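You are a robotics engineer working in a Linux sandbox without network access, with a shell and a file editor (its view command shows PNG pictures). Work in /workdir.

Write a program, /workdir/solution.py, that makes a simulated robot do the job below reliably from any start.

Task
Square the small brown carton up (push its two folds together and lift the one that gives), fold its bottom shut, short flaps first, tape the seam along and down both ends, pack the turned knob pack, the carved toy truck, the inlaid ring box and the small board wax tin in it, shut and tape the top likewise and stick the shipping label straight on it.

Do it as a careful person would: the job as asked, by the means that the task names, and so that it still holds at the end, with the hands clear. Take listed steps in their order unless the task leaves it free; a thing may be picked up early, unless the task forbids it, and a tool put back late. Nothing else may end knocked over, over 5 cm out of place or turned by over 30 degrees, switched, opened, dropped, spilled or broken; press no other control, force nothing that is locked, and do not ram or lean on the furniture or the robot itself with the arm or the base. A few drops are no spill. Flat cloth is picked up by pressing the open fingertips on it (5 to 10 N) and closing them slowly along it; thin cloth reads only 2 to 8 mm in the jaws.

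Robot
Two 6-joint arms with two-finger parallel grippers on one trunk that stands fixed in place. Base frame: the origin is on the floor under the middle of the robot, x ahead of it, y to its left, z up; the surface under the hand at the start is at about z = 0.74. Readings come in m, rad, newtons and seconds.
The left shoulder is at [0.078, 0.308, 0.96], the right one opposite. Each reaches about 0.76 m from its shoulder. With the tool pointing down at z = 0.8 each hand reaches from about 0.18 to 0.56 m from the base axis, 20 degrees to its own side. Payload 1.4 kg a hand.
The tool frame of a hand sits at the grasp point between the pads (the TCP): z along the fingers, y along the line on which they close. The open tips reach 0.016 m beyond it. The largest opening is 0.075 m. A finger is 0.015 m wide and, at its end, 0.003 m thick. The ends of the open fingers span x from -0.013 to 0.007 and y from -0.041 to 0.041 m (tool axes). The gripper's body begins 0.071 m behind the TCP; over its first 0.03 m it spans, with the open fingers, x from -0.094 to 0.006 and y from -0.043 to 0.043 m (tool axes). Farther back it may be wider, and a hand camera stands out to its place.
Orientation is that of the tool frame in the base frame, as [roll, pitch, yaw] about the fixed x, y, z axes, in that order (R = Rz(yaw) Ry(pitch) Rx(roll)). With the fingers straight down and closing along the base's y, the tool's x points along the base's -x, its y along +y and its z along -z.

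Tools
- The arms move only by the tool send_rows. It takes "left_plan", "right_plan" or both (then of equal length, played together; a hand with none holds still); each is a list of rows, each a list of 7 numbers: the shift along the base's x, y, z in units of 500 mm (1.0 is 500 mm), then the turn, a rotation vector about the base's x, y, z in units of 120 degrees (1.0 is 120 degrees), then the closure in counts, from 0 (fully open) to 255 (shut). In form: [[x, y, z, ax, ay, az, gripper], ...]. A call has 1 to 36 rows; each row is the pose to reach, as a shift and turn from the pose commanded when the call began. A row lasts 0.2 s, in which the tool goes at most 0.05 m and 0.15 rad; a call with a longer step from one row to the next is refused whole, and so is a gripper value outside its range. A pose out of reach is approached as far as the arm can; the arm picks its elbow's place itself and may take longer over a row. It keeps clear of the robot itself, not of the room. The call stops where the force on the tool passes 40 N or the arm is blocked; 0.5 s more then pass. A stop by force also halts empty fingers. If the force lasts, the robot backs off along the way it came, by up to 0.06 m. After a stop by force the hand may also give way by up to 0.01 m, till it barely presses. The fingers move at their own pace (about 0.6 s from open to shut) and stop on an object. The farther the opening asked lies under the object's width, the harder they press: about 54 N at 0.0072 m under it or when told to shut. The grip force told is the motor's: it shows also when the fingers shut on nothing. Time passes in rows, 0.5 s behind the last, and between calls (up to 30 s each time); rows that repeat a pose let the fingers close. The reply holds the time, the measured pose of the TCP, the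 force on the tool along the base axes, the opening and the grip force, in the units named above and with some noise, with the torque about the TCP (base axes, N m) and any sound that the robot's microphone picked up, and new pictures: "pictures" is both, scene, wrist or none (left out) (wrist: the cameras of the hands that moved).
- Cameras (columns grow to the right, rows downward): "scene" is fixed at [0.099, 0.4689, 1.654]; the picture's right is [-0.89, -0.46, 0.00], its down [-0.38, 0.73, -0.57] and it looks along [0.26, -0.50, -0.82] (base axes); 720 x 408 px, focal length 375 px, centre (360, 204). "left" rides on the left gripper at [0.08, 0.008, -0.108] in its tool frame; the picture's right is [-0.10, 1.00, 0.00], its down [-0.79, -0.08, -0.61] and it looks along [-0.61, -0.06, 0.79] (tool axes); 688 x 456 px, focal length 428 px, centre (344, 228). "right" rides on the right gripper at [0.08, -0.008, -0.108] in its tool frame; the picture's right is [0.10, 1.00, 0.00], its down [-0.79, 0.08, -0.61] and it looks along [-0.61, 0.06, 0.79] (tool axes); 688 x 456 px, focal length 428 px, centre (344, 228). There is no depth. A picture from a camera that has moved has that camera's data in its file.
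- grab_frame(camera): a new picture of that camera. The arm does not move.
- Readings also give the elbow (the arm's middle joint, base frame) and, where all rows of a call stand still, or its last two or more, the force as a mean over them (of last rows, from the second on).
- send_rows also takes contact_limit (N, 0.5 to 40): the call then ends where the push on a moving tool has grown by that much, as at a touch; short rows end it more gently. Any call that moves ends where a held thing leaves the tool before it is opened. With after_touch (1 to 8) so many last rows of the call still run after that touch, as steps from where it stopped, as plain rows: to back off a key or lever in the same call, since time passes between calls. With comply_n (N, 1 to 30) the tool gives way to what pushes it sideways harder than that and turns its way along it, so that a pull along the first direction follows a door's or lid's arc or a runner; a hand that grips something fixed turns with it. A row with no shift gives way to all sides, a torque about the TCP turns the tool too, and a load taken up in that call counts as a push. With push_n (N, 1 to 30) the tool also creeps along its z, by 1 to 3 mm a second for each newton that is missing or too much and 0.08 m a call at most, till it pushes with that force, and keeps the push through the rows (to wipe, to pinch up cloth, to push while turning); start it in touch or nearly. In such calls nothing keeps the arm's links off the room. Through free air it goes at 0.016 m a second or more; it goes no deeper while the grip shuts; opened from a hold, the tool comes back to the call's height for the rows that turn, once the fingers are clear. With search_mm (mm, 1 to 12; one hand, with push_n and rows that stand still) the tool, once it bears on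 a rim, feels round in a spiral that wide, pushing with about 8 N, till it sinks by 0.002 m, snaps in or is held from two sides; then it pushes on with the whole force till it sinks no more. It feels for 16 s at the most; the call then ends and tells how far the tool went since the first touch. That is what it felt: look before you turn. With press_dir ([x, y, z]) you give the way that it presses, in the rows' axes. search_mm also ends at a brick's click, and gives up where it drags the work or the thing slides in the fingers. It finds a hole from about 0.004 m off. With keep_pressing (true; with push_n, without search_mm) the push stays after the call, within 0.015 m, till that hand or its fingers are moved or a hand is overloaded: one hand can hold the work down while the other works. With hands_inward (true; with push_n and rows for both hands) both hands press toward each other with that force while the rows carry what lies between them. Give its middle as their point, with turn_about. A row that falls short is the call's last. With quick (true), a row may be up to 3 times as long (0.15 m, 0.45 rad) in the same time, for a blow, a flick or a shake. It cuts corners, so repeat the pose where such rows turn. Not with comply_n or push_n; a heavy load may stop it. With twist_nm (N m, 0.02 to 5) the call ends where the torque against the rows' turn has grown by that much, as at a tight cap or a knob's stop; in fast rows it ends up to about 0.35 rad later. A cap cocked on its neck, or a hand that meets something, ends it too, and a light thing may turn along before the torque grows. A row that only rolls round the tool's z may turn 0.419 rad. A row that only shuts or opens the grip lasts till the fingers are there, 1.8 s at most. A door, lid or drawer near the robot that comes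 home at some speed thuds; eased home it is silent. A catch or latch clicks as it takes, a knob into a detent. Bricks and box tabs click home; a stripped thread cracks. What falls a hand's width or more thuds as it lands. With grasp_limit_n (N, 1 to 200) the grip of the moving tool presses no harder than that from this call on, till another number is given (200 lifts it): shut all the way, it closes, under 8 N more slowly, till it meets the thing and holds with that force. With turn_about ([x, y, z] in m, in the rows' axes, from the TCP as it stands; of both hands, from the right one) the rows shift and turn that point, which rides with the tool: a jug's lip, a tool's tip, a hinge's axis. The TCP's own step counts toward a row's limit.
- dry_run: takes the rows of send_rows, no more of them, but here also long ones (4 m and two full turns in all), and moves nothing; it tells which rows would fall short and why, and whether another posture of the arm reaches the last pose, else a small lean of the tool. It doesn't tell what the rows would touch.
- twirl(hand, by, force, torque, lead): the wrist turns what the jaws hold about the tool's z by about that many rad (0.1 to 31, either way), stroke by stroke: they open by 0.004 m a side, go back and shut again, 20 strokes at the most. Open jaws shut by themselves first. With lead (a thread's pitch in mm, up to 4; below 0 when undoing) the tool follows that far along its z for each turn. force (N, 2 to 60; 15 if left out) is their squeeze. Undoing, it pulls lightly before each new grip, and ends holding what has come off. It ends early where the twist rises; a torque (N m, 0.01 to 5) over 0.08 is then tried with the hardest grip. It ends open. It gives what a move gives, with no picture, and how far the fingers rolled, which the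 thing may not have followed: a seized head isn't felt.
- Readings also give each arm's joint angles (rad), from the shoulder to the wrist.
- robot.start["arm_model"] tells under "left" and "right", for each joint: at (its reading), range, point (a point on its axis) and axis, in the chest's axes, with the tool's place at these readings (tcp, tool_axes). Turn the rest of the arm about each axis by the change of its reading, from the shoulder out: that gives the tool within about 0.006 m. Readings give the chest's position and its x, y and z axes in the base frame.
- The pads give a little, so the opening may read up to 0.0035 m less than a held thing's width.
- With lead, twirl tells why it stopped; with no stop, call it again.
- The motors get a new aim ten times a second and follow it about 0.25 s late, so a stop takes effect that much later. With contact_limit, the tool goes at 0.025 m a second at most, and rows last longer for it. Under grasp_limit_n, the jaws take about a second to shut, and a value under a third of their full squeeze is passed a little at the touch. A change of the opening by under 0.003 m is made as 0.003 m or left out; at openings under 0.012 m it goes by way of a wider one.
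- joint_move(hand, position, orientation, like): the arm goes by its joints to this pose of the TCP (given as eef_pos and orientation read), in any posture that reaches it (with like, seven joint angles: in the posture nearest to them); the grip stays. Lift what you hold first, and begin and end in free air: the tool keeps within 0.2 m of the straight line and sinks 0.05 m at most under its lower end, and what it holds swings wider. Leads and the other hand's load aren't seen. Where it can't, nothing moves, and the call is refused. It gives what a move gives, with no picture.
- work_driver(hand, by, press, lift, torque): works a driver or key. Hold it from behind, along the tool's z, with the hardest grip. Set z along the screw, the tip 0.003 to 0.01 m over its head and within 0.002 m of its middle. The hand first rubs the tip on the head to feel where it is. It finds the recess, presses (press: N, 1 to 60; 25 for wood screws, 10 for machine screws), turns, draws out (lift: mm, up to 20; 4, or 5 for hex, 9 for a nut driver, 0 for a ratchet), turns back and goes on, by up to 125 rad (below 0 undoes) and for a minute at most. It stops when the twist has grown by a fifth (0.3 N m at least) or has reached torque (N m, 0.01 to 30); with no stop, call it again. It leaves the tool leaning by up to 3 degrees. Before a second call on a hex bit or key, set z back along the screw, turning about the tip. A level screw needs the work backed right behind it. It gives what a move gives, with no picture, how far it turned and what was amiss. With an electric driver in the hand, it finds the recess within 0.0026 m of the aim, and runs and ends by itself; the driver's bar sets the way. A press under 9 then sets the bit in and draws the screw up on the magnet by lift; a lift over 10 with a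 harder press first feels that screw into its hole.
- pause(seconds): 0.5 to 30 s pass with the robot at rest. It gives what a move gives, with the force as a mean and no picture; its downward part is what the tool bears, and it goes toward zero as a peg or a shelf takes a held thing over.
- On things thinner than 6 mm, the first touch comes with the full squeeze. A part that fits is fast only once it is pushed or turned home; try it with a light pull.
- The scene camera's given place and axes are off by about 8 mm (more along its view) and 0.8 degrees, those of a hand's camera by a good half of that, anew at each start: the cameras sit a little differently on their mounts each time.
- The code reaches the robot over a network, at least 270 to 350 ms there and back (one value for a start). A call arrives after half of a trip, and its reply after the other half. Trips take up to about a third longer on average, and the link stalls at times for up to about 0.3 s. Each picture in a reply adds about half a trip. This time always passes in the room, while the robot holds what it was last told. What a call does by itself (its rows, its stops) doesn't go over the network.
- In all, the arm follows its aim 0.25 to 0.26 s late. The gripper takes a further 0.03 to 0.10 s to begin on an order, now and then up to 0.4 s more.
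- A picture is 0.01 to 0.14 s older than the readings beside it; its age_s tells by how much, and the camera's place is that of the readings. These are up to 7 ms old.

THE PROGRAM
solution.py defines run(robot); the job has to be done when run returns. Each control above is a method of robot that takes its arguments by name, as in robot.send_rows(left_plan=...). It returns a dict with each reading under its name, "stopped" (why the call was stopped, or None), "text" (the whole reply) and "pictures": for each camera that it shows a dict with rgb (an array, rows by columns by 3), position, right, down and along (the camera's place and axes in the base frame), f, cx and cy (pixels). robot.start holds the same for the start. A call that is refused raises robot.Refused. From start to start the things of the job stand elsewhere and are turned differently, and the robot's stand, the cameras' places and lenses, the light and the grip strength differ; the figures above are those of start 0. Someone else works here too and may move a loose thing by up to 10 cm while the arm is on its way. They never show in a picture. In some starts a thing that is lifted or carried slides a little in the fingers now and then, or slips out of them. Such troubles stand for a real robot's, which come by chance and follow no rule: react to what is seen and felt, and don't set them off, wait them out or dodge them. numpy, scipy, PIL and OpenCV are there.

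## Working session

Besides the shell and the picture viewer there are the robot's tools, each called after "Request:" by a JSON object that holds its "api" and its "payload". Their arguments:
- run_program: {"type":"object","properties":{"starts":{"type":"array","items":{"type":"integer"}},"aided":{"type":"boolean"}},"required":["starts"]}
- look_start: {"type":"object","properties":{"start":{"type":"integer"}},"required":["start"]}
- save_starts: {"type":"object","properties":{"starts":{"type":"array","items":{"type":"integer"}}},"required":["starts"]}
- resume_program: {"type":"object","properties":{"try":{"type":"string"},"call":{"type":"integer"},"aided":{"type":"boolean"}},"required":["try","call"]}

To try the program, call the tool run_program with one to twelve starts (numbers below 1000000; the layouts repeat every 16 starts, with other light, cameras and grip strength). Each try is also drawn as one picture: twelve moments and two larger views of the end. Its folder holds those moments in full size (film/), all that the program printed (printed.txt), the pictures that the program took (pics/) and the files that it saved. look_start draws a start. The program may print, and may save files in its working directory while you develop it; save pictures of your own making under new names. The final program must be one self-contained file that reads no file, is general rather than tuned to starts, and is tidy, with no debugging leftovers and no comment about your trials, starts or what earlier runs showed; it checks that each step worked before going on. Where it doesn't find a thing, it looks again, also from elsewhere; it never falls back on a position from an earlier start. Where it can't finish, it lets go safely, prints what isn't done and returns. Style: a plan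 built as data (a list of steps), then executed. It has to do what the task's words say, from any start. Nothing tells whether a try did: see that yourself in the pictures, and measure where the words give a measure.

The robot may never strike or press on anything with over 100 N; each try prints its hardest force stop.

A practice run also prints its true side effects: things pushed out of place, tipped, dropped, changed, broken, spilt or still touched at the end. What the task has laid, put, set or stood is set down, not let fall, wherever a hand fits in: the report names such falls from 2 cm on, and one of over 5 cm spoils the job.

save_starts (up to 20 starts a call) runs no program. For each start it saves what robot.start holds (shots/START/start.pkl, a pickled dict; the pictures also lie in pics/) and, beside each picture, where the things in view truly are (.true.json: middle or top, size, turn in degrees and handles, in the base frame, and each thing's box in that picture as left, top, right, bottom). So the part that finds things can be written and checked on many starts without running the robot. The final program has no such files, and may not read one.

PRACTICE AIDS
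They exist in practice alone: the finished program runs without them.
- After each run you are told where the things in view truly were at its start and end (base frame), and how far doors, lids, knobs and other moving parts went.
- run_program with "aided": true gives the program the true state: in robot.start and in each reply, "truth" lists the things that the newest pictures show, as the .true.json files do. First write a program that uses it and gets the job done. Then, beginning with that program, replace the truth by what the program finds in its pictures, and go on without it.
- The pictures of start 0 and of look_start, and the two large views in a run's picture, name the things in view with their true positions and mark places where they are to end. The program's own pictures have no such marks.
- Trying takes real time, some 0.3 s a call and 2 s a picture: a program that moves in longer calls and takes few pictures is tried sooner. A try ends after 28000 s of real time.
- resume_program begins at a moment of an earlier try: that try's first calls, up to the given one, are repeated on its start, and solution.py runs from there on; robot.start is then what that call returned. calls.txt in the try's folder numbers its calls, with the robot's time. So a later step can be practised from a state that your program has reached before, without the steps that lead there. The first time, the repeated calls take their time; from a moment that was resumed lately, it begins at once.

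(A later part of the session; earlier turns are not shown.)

```bash
cd /workdir && cat fin/d_see.py; cat tools/ed.py tools/dr.py tools/dry2.py tools/lg.py; cat /tmp/t1.py /tmp/t2.py /tmp/all.sh
```

```text
# ---------------------------------------------------------------- seeing

HUES = {    # range of hue in degrees, and range of colour strength
    'card': (50, 74, 0.2, 0.6), 'tan': (50, 88, 0.17, 0.62), 'brown': (18, 48, 0.24, 1.2), 'red': (-14, 18, 0.4, 3),
    'green': (120, 178, 0.18, 3), 'blue': (200, 265, 0.25, 3)}


def whiteness(rgb):
    """The colour of the table in a picture: that of its bluest part."""
    pixels = rgb[::3, ::3].reshape(-1, 3).astype(float)
    bright = pixels[(pixels[:, 2] >= np.percentile(pixels[:, 2], 85)) & (pixels.max(1) < 250)]
    white = np.median(bright if len(bright) else pixels, 0) + 2
    return white / white.max()


def grown(mask, pixels): return cv2.dilate(mask.astype('uint8'), np.ones((2 * pixels + 1,) * 2, 'uint8')) > 0


class View:
    """A picture, with the place of its camera and the arms as they were read."""

    def __init__(self, camera, picture, arms):
        self.camera, self.rgb, self.f = camera, picture['rgb'], picture['f']
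        self.centre = V(picture['cx'] - 0.5, picture['cy'] - 0.5)
        u, _, vt = np.linalg.svd(np.array([picture['right'], picture['down'], picture['along']]).T)
        self.told = self.p, self.R = V(*picture['position']), u @ vt
        self.arms = {hand: (arm.q_read, arm.gap / 1000) for hand, arm in arms.items()}

    def place(self, mount, offsets):
        """Corrects the camera's place by the error of its mount and by the arms' joint offsets."""
        p, R = self.told; R = R @ rotv(mount[3:]); p = p + R @ mount[:3]
        self.offsets = offsets
        if self.camera in HANDS:
            q = self.arms[self.camera][0]
            (p0, R0), (p1, R1) = fk(self.camera, q), fk(self.camera, q + offsets[self.camera])
            p, R = p1 + R1 @ R0.T @ (p - p0), R1 @ R0.T @ R
        self.p, self.R = p, R

    def develop(self, white):
        """Works out brightness, hue and colour strength against the table's colour, and what the robot hides."""
        rgb = (cv2.GaussianBlur(self.rgb.astype('float32'), (0, 0), 0.7) + 2) / white.astype('float32')
        self.hidden = self.robot_mask()
        rgb /= np.percentile(rgb.max(2)[~self.hidden], 88)
        red, green, blue = np.moveaxis(rgb + 0.01, 2, 0)
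        a, b = np.log(red / green), np.log(green / blue)
        self.light, self.strength, self.hue = rgb.max(2), np.hypot(a, b), (np.degrees(np.arctan2(b, a)) + 60) % 360 - 60
        self.brown = np.clip((red - blue) / (red + green + blue + 0.05) / 0.16, 0, 1)

    def px(self, X):
        v = (np.asarray(X) - self.p) @ self.R
        return v[..., :2] / np.maximum(v[..., 2:], 0.01) * self.f + self.centre

    def ray(self, uv):
        uv = (np.asarray(uv, float) - self.centre) / self.f
        return np.concatenate([uv, np.ones_like(uv[..., :1])], -1) @ self.R.T

    def on_level(self, uv, z):
        d = self.ray(uv)
        return self.p + d * ((z - self.p[2]) / np.minimum(d[..., 2:], -0.01))

    def cover(self, *clouds):
        """The pixels within the outlines of clouds of points."""
        mask = np.zeros(self.rgb.shape[:2], 'uint8')
        for X in clouds:
            X = X[(X - self.p) @ self.R[:, 2] > 0.02]
            if len(X) > 2: cv2.fillConvexPoly(mask, cv2.convexHull(np.clip(self.px(X), -2e4, 2e4).astype('int32')), 1)
        return mask > 0

    def robot_mask(self):
        clouds, own = [skin([SHELF], 0.05), skin([(V(-0.06, 0, 1.3), LEVEL, V(0.04, 0.04, 0.45))], 0.05)], []
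        for hand, (q, gap) in self.arms.items():
            p, R, P, _ = chain(hand, q + self.offsets[hand])
            fingers = [p + finger_points(gap, side) @ R.T for side in (-1, 1)]
            if hand == self.camera:
                own = fingers
                continue
            motor = links(hand, q + self.offsets[hand])[0][-1]
            limbs = [(P[0] - UP * 0.11, P[1], 0.05), (P[1], P[2], 0.045), (P[2], P[3], 0.05), (P[3], P[4], 0.045), (P[4], motor, 0.04)]
            clouds += [np.vstack([c + BALL * r for c in np.linspace(a, b, 4)]) for a, b, r in limbs]
            clouds += [p + part @ R.T for part in (PALM[:84], PALM[84:88], PALM[88:])] + fingers
        mask = grown(self.cover(*clouds), 4) | grown(self.cover(*own), 12)
        mask[380:] |= bool(own)
        return mask

    def colour(self, name):
        low, high, weak, strong = HUES[name]
        return (self.hue > low) & (self.hue < high) & (self.strength > weak) & (self.strength < strong) & (self.light > 0.06)

    def sample(self, field, uv, outside=np.nan):
        uv = uv.astype('float32')
        return cv2.remap(field.astype('float32'), uv[..., 0], uv[..., 1], cv2.INTER_LINEAR, borderValue=outside)

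    def card(self):
        """How brown each pixel is; unknown where the robot or a coloured thing is seen."""
        other = (self.strength > 0.25) & (self.light > 0.15) & ((self.hue < 40) | (self.hue > 110) | (self.strength > 0.75))
        return np.where(self.hidden | other, np.nan, self.brown).astype('float32')


def ray_hits(origin, rays, boxes):
    """Whether each ray meets one of the boxes."""
    hit = np.zeros(len(rays), bool)
    for c, A, h in boxes:
        start, d = (origin - c) @ A, rays @ A + 1e-12
        a, b = (-h - start) / d, (h - start) / d
        enter = np.minimum(a, b).max(1)
        hit |= (enter < np.maximum(a, b).min(1)) & (enter > 0)
    return hit


def on_edges(C, marks):
    """The points that marks (box, corner, corner, share of the way) stand for among the corners C."""
    box, i, j = marks[:, :3].astype(int).T
    return C[box, i] * (1 - marks[:, 3:]) + C[box, j] * marks[:, 3:]


def outline(view, boxes, gap=0.008):
    """Marks on the boxes' common outline in a view, and the outward normals there."""
    C = corners(boxes)
    marks = np.array([(b, i, j, (k + 0.5) / n) for b in range(len(C)) for i, j in EDGES
                      for n in [int(norm(C[b, i] - C[b, j]) / gap)] for k in range(n)])
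    X = on_edges(C, marks); uv = view.px(X)
    d = view.px(on_edges(C, marks + V(0, 0, 0, 0.01))) - uv
    n = d[:, ::-1] * V(1, -1) / (norm(d, axis=1)[:, None] + 1e-9)
    a, b, far_a, far_b = (ray_hits(view.p, view.ray(uv + n * k), boxes) for k in (0.15, -0.15, 4, -4))
    good = (a != b) & (far_a == a) & (far_b == b) & ((X - view.p) @ view.R[:, 2] > 0.03)
    n[a] *= -1
    return marks[good], n[good]


def seek(view, field, uv, n, reach, width=3):
    """How far along n the field steps down from 1 to 0, whether it does, and whether it is known there."""
    k = np.arange(-reach - width, reach + width + 1); m = 2 * reach + 1
    profile = view.sample(field, uv[:, None] + n[:, None] * k[:, None])
    drop = sum(profile[:, width - j:width - j + m] - profile[:, width + j:width + j + m] for j in range(1, width + 1)) / width
    known = np.isfinite(drop[:, reach]); drop = np.nan_to_num(drop, nan=-1)
    i = np.argmax(drop - 0.3 * np.abs(k[width:-width]) / reach, 1).clip(1, m - 2)
    a, b, c = (drop[np.arange(len(uv)), i + j] for j in (-1, 0, 1))
    return i - reach + np.clip(0.5 * (c - a) / np.maximum(2 * b - a - c, 1e-3), -1, 1), (b > 0.45) & (np.minimum(a, c) > 0), known


def softened(misses):
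    """Misses made smaller the larger they are, so that a few wild ones do not lead a fit."""
    return np.sign(misses) * np.sqrt(np.log1p(np.square(misses)))


def fit_outline(views, build, x, spread, reaches, more=lambda x: [], field=View.card, likely=None):
    """Fits x so that the boxes build(x) lie on the outline of a field of the views, x staying within about spread
    of where it is likely.

    Gives x, and the share of the visible outline that then fits.
    """
    start, fields = x if likely is None else likely, [field(v) for v in views]
    for reach in reaches:
        boxes = build(x); C = corners(boxes); found = []; seen = fitting = 0
        for view, values in zip(views, fields):
            marks, n = outline(view, boxes)
            if not len(marks): continue
            uv = view.px(on_edges(C, marks))
            mm = view.f / norm(view.p - C.mean((0, 1))) / 1000
            d, good, known = seek(view, values, uv, n, max(3, int(reach * mm)))
            found.append((view, marks[good], n[good], (uv + n * d[:, None])[good]))
            seen += known.sum(); fitting += (good & (abs(d) < max(2, 3 * mm))).sum()

        def misses(x):
            C = corners(build(x))
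            pixels = np.concatenate([((v.px(on_edges(C, m)) - uv) * n).sum(1) for v, m, n, uv in found] + [more(x)])
            return np.r_[0.4 * softened(pixels / max(1, reach / 8)), (x - start) / spread]

        fit = least_squares(misses, x, max_nfev=6, x_scale=spread)
        x = fit.x
    build(x)
    return x, fitting / max(seen, 1)


GRID = np.stack(np.meshgrid(np.arange(0.05, 0.85, 0.004), np.arange(-0.8, 0.5, 0.004), [TABLE], indexing='ij'), -1)[:, :, 0]


def laid_on(view, field, X):
    """A field of a view at the points X; nan where those are not seen."""
    return np.where((X - view.p) @ view.R[:, 2] > 0.05, view.sample(np.where(view.hidden, np.nan, field), view.px(X)), np.nan)


def votes(views, field, X=GRID):
    """The mean of a field, less a half, over the views that see the points X."""
    laid = np.array([laid_on(v, field(v), X) for v in views])
    return (np.nansum(laid - 0.5, 0) / np.maximum(np.isfinite(laid).sum(0), 1)).astype('float32')


def best_match(values, pattern, yaws):
    """The score and the spot at which pattern(x, y), in mm, matches values on GRID best."""
    u, v = np.meshgrid(*[np.arange(-62, 63) * 4.0] * 2, indexing='ij'); best = (-np.inf,)
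    for yaw in yaws:
        kernel = pattern(np.stack([u * cos(yaw) + v * sin(yaw), v * cos(yaw) - u * sin(yaw)], -1)).astype('float32')
        score = cv2.filter2D(values, -1, kernel, borderType=cv2.BORDER_CONSTANT)
        best = max(best, (score.max(), score.argmax(), yaw))
    return best[0], V(*GRID.reshape(-1, 3)[best[1], :2], best[2])


def flat_carton(views):
    """The rough spot of the flat carton: the rectangle with the most card in it and the least about it."""
    def pattern(X): return 2 * (outside(X, V(185, 126)) < 0) - 1 * (outside(X, V(185, 126)) < 24)
    score, spot = best_match(votes(views, lambda v: v.colour('card') & (v.light > 0.4)), pattern, range(-150, 30, 3))
    return shifted(spot, -75) if score > 800 else None


def fingertips(views):
    """Where a hand camera sees its open fingers' ends: pairs of tool point and pixel."""
    view, found = views[0], []
    dark = np.median([v.light for v in views], 0); p, R = fk(view.camera, view.arms[view.camera][0] + view.offsets[view.camera])
    for side in (-1, 1):
        end = V(0.007, side * 0.0393, 0.016); x, y = view.px(p + R @ end).astype(int) - 45
        window = dark[y:y + 100, x:x + 90]
        labels = cv2.connectedComponents((window < 0.5 * np.median(window[:10]) + 0.06).astype('uint8'))[1]
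        rows, columns = np.nonzero((labels == np.bincount(labels[-1], labels[-1] > 0).argmax()) & (labels > 0))
        if len(rows) and rows.min() > 0: found.append((end, V(x + columns[rows < rows.min() + 4].mean(), y + rows.min() - 0.5)))
    return found


class Eyes:
    """The three cameras: the errors of their mounts, and the table's colour in each."""

    def __init__(self, bot):
        self.bot, self.white = bot, {}
        self.mounts = {camera: np.zeros(6) for camera in (*HANDS, 'scene')}

    def place(self, view):
        view.place(self.mounts[view.camera], {hand: arm.offset for hand, arm in self.bot.arms.items()})

    def refresh(self, view):
        self.place(view); view.develop(self.white.get(view.camera, whiteness(view.rgb)))
        return view

    def look(self, camera):
        return self.refresh(View(camera, self.bot.call('grab_frame', camera=camera)['pictures'][camera], self.bot.arms))

    def calibrate(self, views, spot, reaches, landmarks=()):
        """Finds joint offsets and camera mounts from views of the flat carton and of landmarks (spot and patches).

        Gives the carton, and the share of its outline that fits.
        """
        for camera in self.mounts:
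            self.white[camera] = np.median([whiteness(v.rgb) for v in views if v.camera == camera], 0)
        for view in views: self.refresh(view)
        own = {hand: [v for v in views if v.camera == hand] for hand in HANDS}
        tips = [(own[hand][0], *pair) for hand in HANDS for pair in fingertips(own[hand])]

        def build(x):
            for k, camera in enumerate(self.mounts): self.mounts[camera] = x[3 + 6 * k:9 + 6 * k]
            self.bot.left.offset, self.bot.right.offset = x[21:27], x[27:33]
            for view in views: self.place(view)
            return Carton(x[:3]).boxes()

        def more(x):
            poses = [fk(v.camera, v.arms[v.camera][0] + v.offsets[v.camera]) for v, _, _ in tips]
            misses = [np.repeat(v.px(p + R @ end) - uv, 8) / 2 for (v, end, uv), (p, R) in zip(tips, poses)]
            misses += [p.misses(at) / p.mm for at, (_, seen) in zip(x[33:].reshape(-1, 3), landmarks) for p in seen]
            return np.concatenate([[], *misses])

        mount, loose = V(3, 3, 5, 7, 7, 7) / 1000, V(0.03, 0.03, 4)
        spread = np.r_[loose, mount, mount, mount * 2.5, [0.02, 0.02, 0.02, 0.04, 0.04, 0.04] * 2, np.tile(loose, len(landmarks))]
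        spots = np.ravel([at for at, _ in landmarks])
        x = np.r_[spot, *self.mounts.values(), self.bot.left.offset, self.bot.right.offset, spots]
        x, share = fit_outline(views, build, x, spread, reaches, more, likely=np.r_[spot, np.zeros(30), spots])
        for view in views: self.refresh(view)
        for arm in self.bot.arms.values(): arm.q = arm.q_read + arm.offset
        return Carton(x[:3]), share
def sub(p,*pairs):
    p='/workdir/'+p; s=open(p).read()
    for a,b in zip(pairs[::2],pairs[1::2]):
        assert s.count(a)==1,(p,a,s.count(a)); s=s.replace(a,b)
    open(p,'w').write(s)
def cut(p,start,end,new):
    p='/workdir/'+p; s=open(p).read(); i=s.index(start); j=s.index(end,i) if end else len(s)
    open(p,'w').write(s[:i]+new+s[j:])
# dry run of steps FIRST..LAST from a saved state, with an ideal robot
exec(open('/workdir/tools/L.py').read());import dry2
job=load_state(f'/workdir/runs/{sys.argv[1]}/s{sys.argv[2]}.pkl');st=dict(time_s=0)
for h,a in job.arms.items(): st.update({h+'_eef_pos':a.sent[0],h+'_orientation':Rotation.from_matrix(a.sent[1]).as_euler('xyz'),h+'_finger_gap':0.0026})
job.robot=dry2.R(st);job.reply=st;job.see_carton=lambda *a,**k:[];job.eyes.look=lambda c:None;job.spot_of=lambda name,*a:job.spots[name];T1=Arm.take;Arm.take=lambda s,r:(T1(s,r),setattr(s,'gap',25))[0];job.settle=lambda *a,**k:None
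if not hasattr(job.layout,'choices'): job.layout.choices=None
if len(sys.argv)>4: exec(open(sys.argv[4]).read())
for k,(what,step,*args) in enumerate(PLAN):
    if int(sys.argv[2])<=k<=int(sys.argv[3]): step(job,*args);print(k,what,round(job.reply['time_s']))
# ideal robot, pictures repeated: catches slips in the code
import sys,pickle,numpy as np,os,time
from scipy.spatial.transform import Rotation as Rot
class R:
    Refused=KeyError
    def __init__(s,st): s.start=st; s.st=dict(st,stopped=None,text='')
    def send_rows(s,**k):
        for h in('left','right'):
            if h+'_plan' in k:
                P=np.array(k[h+'_plan']);assert len(P)<=36
                s.st[h+'_eef_pos']=np.array(s.st[h+'_eef_pos'])+P[-1,:3]*0.5
                s.st[h+'_orientation']=(Rot.from_rotvec(P[-1,3:6]*np.radians(120))*Rot.from_euler('xyz',s.st[h+'_orientation'])).as_euler('xyz')
        s.st['time_s']+=len(P)*0.2+0.9
        return dict(s.st)
    def grab_frame(s,**k): return dict(s.st)
    def pause(s,**k): return dict(s.st)
if __name__=='__main__':
    os.chdir('/tmp');g={};exec(open('/workdir/solution.py').read(),g)
    for k in sys.argv[1:]: g['run'](R(pickle.load(open(f'/workdir/shots/{k}/start.pkl','rb'))))
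import sys,re
# lg.py RUN FROMSTEP TOSTEP: log with repeats collapsed
run,a,b=sys.argv[1],int(sys.argv[2]),int(sys.argv[3]);k=0
for l in open(f'/workdir/runs/{run}/log.txt'):
    l=l.rstrip('\n');m=re.match(r'(\d+) [a-z]',l)
    if a<=k<=b and 'heard: rip' not in l:
        if ';' in l:
            p=[x.strip() for x in l.split(';')];o=[]
            for x in p:
                if o and o[-1][0].split(']')[0]==x.split(']')[0]: o[-1][1]+=1
                else: o.append([x,1])
            l='; '.join(x+(f' x{n}' if n>1 else '') for x,n in o)
        print(l[:int(sys.argv[4]) if len(sys.argv)>4 else 1500])
    if m: k=int(m.group(1))+1
# offline: arrangement + clearing + drag on the true layouts with an ideal robot
exec(open('/workdir/tools/lays.py').read())
import dry2,pickle
NAMES={'knob pack':'turned knob pack','toy truck':'carved toy truck','ring box':'inlaid ring box','wax tin':'small board wax tin'}
def ideal(k):
    job=Dev(dry2.R(pickle.load(open(f'/workdir/shots/{k}/start.pkl','rb'))));T=things(k)
    job.spots={**lay(k),**{n:V(*T[m]['centre'][:2],T[m]['yaw']) for n,m in NAMES.items()}}
    job.spots['gun']=job.gun_home=V(*GUNS.get(k,(max(.45,XE[k]+.2),-.58,0)));job.near=XE[k];job.sides=(-.76,SIDES[k]);job.carton=Carton(FLAT[k]);job.rest()
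    job.see_carton=lambda *a,**k:None;job.eyes.look=lambda c:None
    g=globals();g['locate']=lambda name,*a:(job.spots[name],);T0=Arm.take;Arm.take=lambda s,r:(T0(s,r),setattr(s,'gap',25))[0]
    return job
GUNS={3:(.354,-.567,-21),4:(.605,-.655,-15),9:(.48,-.505,4),10:(.459,-.375,2),12:(.429,-.498,14)}
if __name__=='__main__':
  for k in map(int,sys.argv[1].split(',')):
    print('==',k);job=ideal(k);t=time.time()
    try:
        f=f'/tmp/lay{k}.pkl'
        if os.path.exists(f): job.layout=_dec(pickle.load(open(f,'rb')))
        else: arrange(job);pickle.dump(_enc(job.layout),open(f,'wb'))
        make_room(job);drag(job);job.carton=Carton(job.layout.flat);globals()["pin_lower_layer"]=lambda *a:True;square(job);job.left.gap=2;T0=Arm.take;Arm.take=lambda s,r:(T0(s,r),setattr(s,"gap",2.6))[0];stand_up(job);Arm.take=T0
    except Trouble as e: print('TROUBLE',e)
    print('  cpu',round(time.time()-t),'t',round(job.reply['time_s']))
src=open('/tmp/t1.py').read();exec(src[:src.index("if __name__")])
for k in map(int,sys.argv[1].split(',')):
    print('==',k,flush=True);job=ideal(k);t=time.time();job.log_hold=lambda h:None
    try:
        f=f'/tmp/lay{k}.pkl'
        if os.path.exists(f): job.layout=_dec(pickle.load(open(f,'rb')))
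        else: arrange(job);pickle.dump(_enc(job.layout),open(f,'wb'))
        f=f'/tmp/layspots{k}.pkl'
        if os.path.exists(f): job.spots=pickle.load(open(f,'rb'))
        else: make_room(job);pickle.dump(job.spots,open(f,'wb'))
        job.carton=Carton(job.layout.standing,False,90,lower=[90]*4);job.log_text=lambda t:'miss' in t or print(' ',t)
        for n in GOODS: pack(job,n)
    except Trouble as e: print('TROUBLE',e)
    print('  cpu',round(time.time()-t),'t',round(job.reply['time_s']),flush=True)
export OMP_NUM_THREADS=1 OPENBLAS_NUM_THREADS=1; python3 /tmp/t2.py 0,1,2,3,4,5,6,7 > /tmp/o1.txt 2>&1 & python3 /tmp/t2.py 8,9,10,11,12,13,14,15 > /tmp/o2.txt 2>&1; wait; cat /tmp/o1.txt /tmp/o2.txt | sed 's/knob pack/K/;s/toy truck/T/;s/ring box/R/;s/wax tin/W/;s/. by_right.*//;s/ -\?[0-9]*\]/]/;s/direct/d/;s/#[0-9]* //;s/\[[-0-9 ]*\] \[/[/;s/eft tilt//;s/ight tilt//' | grep -v '^ *$' | uniq | tr -d '\n' | sed 's/==/\n==/g;s/  */ /g'
```

```bash
cd /workdir && for s in 16 17 18 19 20 21 22 23; do echo -n "$s: "; grep -E '^[0-9]+ [a-z]|FAILED' runs/094_start$s/log.txt | sed -E 's/^([0-9]+) [a-z ]+#([0-9]+) cpu([0-9]+) real([0-9]+).*/\1:\2,\3,\4/' | cut -c1-90 | tr '\n' ' '; echo; done; cat /tmp/v4.py; cat tools/L.py; nproc; free -m; df -h /workdir | tail -1
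```

```text
16: 0:39,9,103 1:39,20,131 2:171,20,508 3:190,5,569 4:338,17,968 5:361,4,1049 6:431,8,1321 7:488,22,1521 8:504,2,1583 9:568,15,1790 10:606,10,1927 11:627,2,2004 12:649,2,2065 13:776,13,2359 14:799,4,2419 15:858,4,2631 16:858,1,2632 17:884,2,2743 FAILED 18 press the label down #936: the label is not to be seen on the carton 
17: 0:40,9,103 1:40,47,202 2:118,7,427 3:134,7,488 4:325,13,915 5:346,4,977 6:501,15,1540 7:558,10,1715 8:592,5,1827 9:649,19,2027 10:684,7,2123 11:724,7,2224 12:764,6,2312 13:797,5,2394 14:823,4,2465 15:902,5,2714 16:902,1,2715 17:927,3,2805 FAILED 18 press the label down #979: the label is not to be seen on the carton 
18: 0:37,9,101 1:37,23,160 2:133,17,458 3:150,4,514 4:337,15,911 5:360,4,984 6:439,7,1249 7:510,26,1464 8:527,2,1524 9:596,11,1726 10:646,12,1881 11:679,8,2000 12:712,11,2097 13:744,6,2176 14:767,4,2238 15:823,8,2420 16:823,3,2423 17:849,4,2512 FAILED 18 press the label down #901: the label is not to be seen on the carton 
19: 0:44,9,126 1:44,48,232 FAILED 2 square the carton up #153: the left hand was stopped on its way 
20: 0:34,7,89 1:34,16,116 2:196,26,559 3:213,4,622 4:251,11,753 5:275,6,840 6:344,6,1100 7:398,23,1295 8:416,3,1353 9:481,17,1559 10:529,5,1712 11:566,5,1835 12:605,8,1956 13:648,6,2086 14:673,5,2168 15:810,19,2619 16:810,1,2620 17:841,3,2751 FAILED 18 press the label down #905: the label is not to be seen on the carton 
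21: 0:39,9,98 1:39,15,125 2:167,14,467 3:186,5,529 FAILED 4 fold the short bottom flaps #248: the right arm cannot reach [ 0.459 -0.144  1.00 
22: 0:39,9,102 1:39,43,196 2:154,20,515 3:172,3,576 4:250,9,765 5:274,4,845 6:340,8,1101 7:396,15,1266 8:427,4,1364 9:465,6,1477 10:501,2,1579 11:541,4,1701 12:563,4,1768 13:594,6,1863 14:619,6,1950 FAILED 15 tape the top #851: the tape does not lie as it should 
23: 0:39,9,105 1:39,23,165 2:148,7,447 3:167,4,504 4:334,16,885 5:356,2,951 6:425,7,1193 7:481,18,1363 8:497,2,1411 9:552,6,1574 10:607,7,1740 11:646,4,1858 12:670,3,1929 13:724,5,2064 14:751,5,2140 FAILED 15 tape the top #975: the tape does not lie as it should 
exec(open('/workdir/tools/L.py').read())
# dense finger skin
P=[]
for back in np.arange(2,88,2.):
    flare=min(3+0.18*min(back,20)+0.65*max(back-20,0),30)
    P+=[(x,s*flare,-back) for x in (-max(9,8+back*.98)+2,8) for s in (-1,1)]
P=np.array(P)
def maxang(r,lean,yaw,aside=0):
    R=Rx(lean)@Ry(aside)@Rz(yaw)@DOWN
    for th in np.arange(100,175,.5):
        al,n=V(0,sin(th),cos(th)),V(0,-cos(th),sin(th))
        low=(P[P[:,2]>-5]@R.T@n).min()
        X=al*r+P@R.T-n*low
        X=X[P[:,2]<-12]
        if ((X@n<0)&(X@al>0)).any(): return th
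for lean in (11,6,0):
    print(lean,*[f'y{yaw}:'+','.join(f'{maxang(r,lean,yaw):.0f}' for r in (20,28,36,44)) for yaw in (-45,-30,-15,0,15,30,60)])
print([maxang(r,-13,-107) for r in (20,28,36,44)])
import glob,sys,os
TOOLS=1;sys.path.insert(0,'/workdir/tools')
exec(''.join(open(f).read() for f in sorted(glob.glob('/workdir/fin/*.py'))+['/workdir/src/devtail.py']))
def save(ims,cols,scale=1,name='a'):
    ims=[cv2.resize(np.ascontiguousarray(i),None,fx=scale,fy=scale,interpolation=cv2.INTER_AREA) for i in ims];h=max(i.shape[0] for i in ims);w=max(i.shape[1] for i in ims)
    S=np.zeros((h*-(-len(ims)//cols),w*cols,3),'uint8')
    for k,i in enumerate(ims):S[k//cols*h:k//cols*h+i.shape[0],k%cols*w:k%cols*w+i.shape[1]]=i
    cv2.imwrite(f'/workdir/pics/{name}.png',S[...,::-1])
def drawn(v,boxes,im=None,col=(255,0,255)):
    im=v.rgb.copy() if im is None else im;m,n=outline(v,boxes,0.004)
    if len(m):
        for u in v.px(on_edges(corners(boxes),m)):
            x,y=np.round(u).astype(int)
            if 0<=y<im.shape[0] and 0<=x<im.shape[1]:im[y,x]=col
    return im
def views_of(run,job,first=0,last=1e9):
    """Views rebuilt from a run's pictures (the other arm is taken to be at rest)."""
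    import json,types
    out=[];ref={}
    for f in sorted(glob.glob(f'/workdir/runs/{run}/pics/*.png'),key=lambda f:int(os.path.basename(f).split('_')[0])):
        if not first<=int(os.path.basename(f).split('_')[0])<=last: continue
        j=json.load(open(f[:-4]+'.json'));cam=f[:-4].split('_')[-1];j['rgb']=cv2.imread(f)[...,::-1].copy()
        arms={h:types.SimpleNamespace(q_read=REST[h].solve(h)[0],gap=75) for h in HANDS};v=View(cam,j,arms)
        if cam in HANDS:
            R=v.R@camera_axes(cam).T;v.arms[cam]=(ik(cam,v.p-R@CAMERA_AT[cam],R)[0],0.075)
        out.append(job.eyes.refresh(v))
    return out
2
               total        used        free      shared  buff/cache   available
Mem:            3984         305        3742          13         122        3679
Swap:              0           0           0
/dev/vda        252G  4.1G   78G   6% /
```

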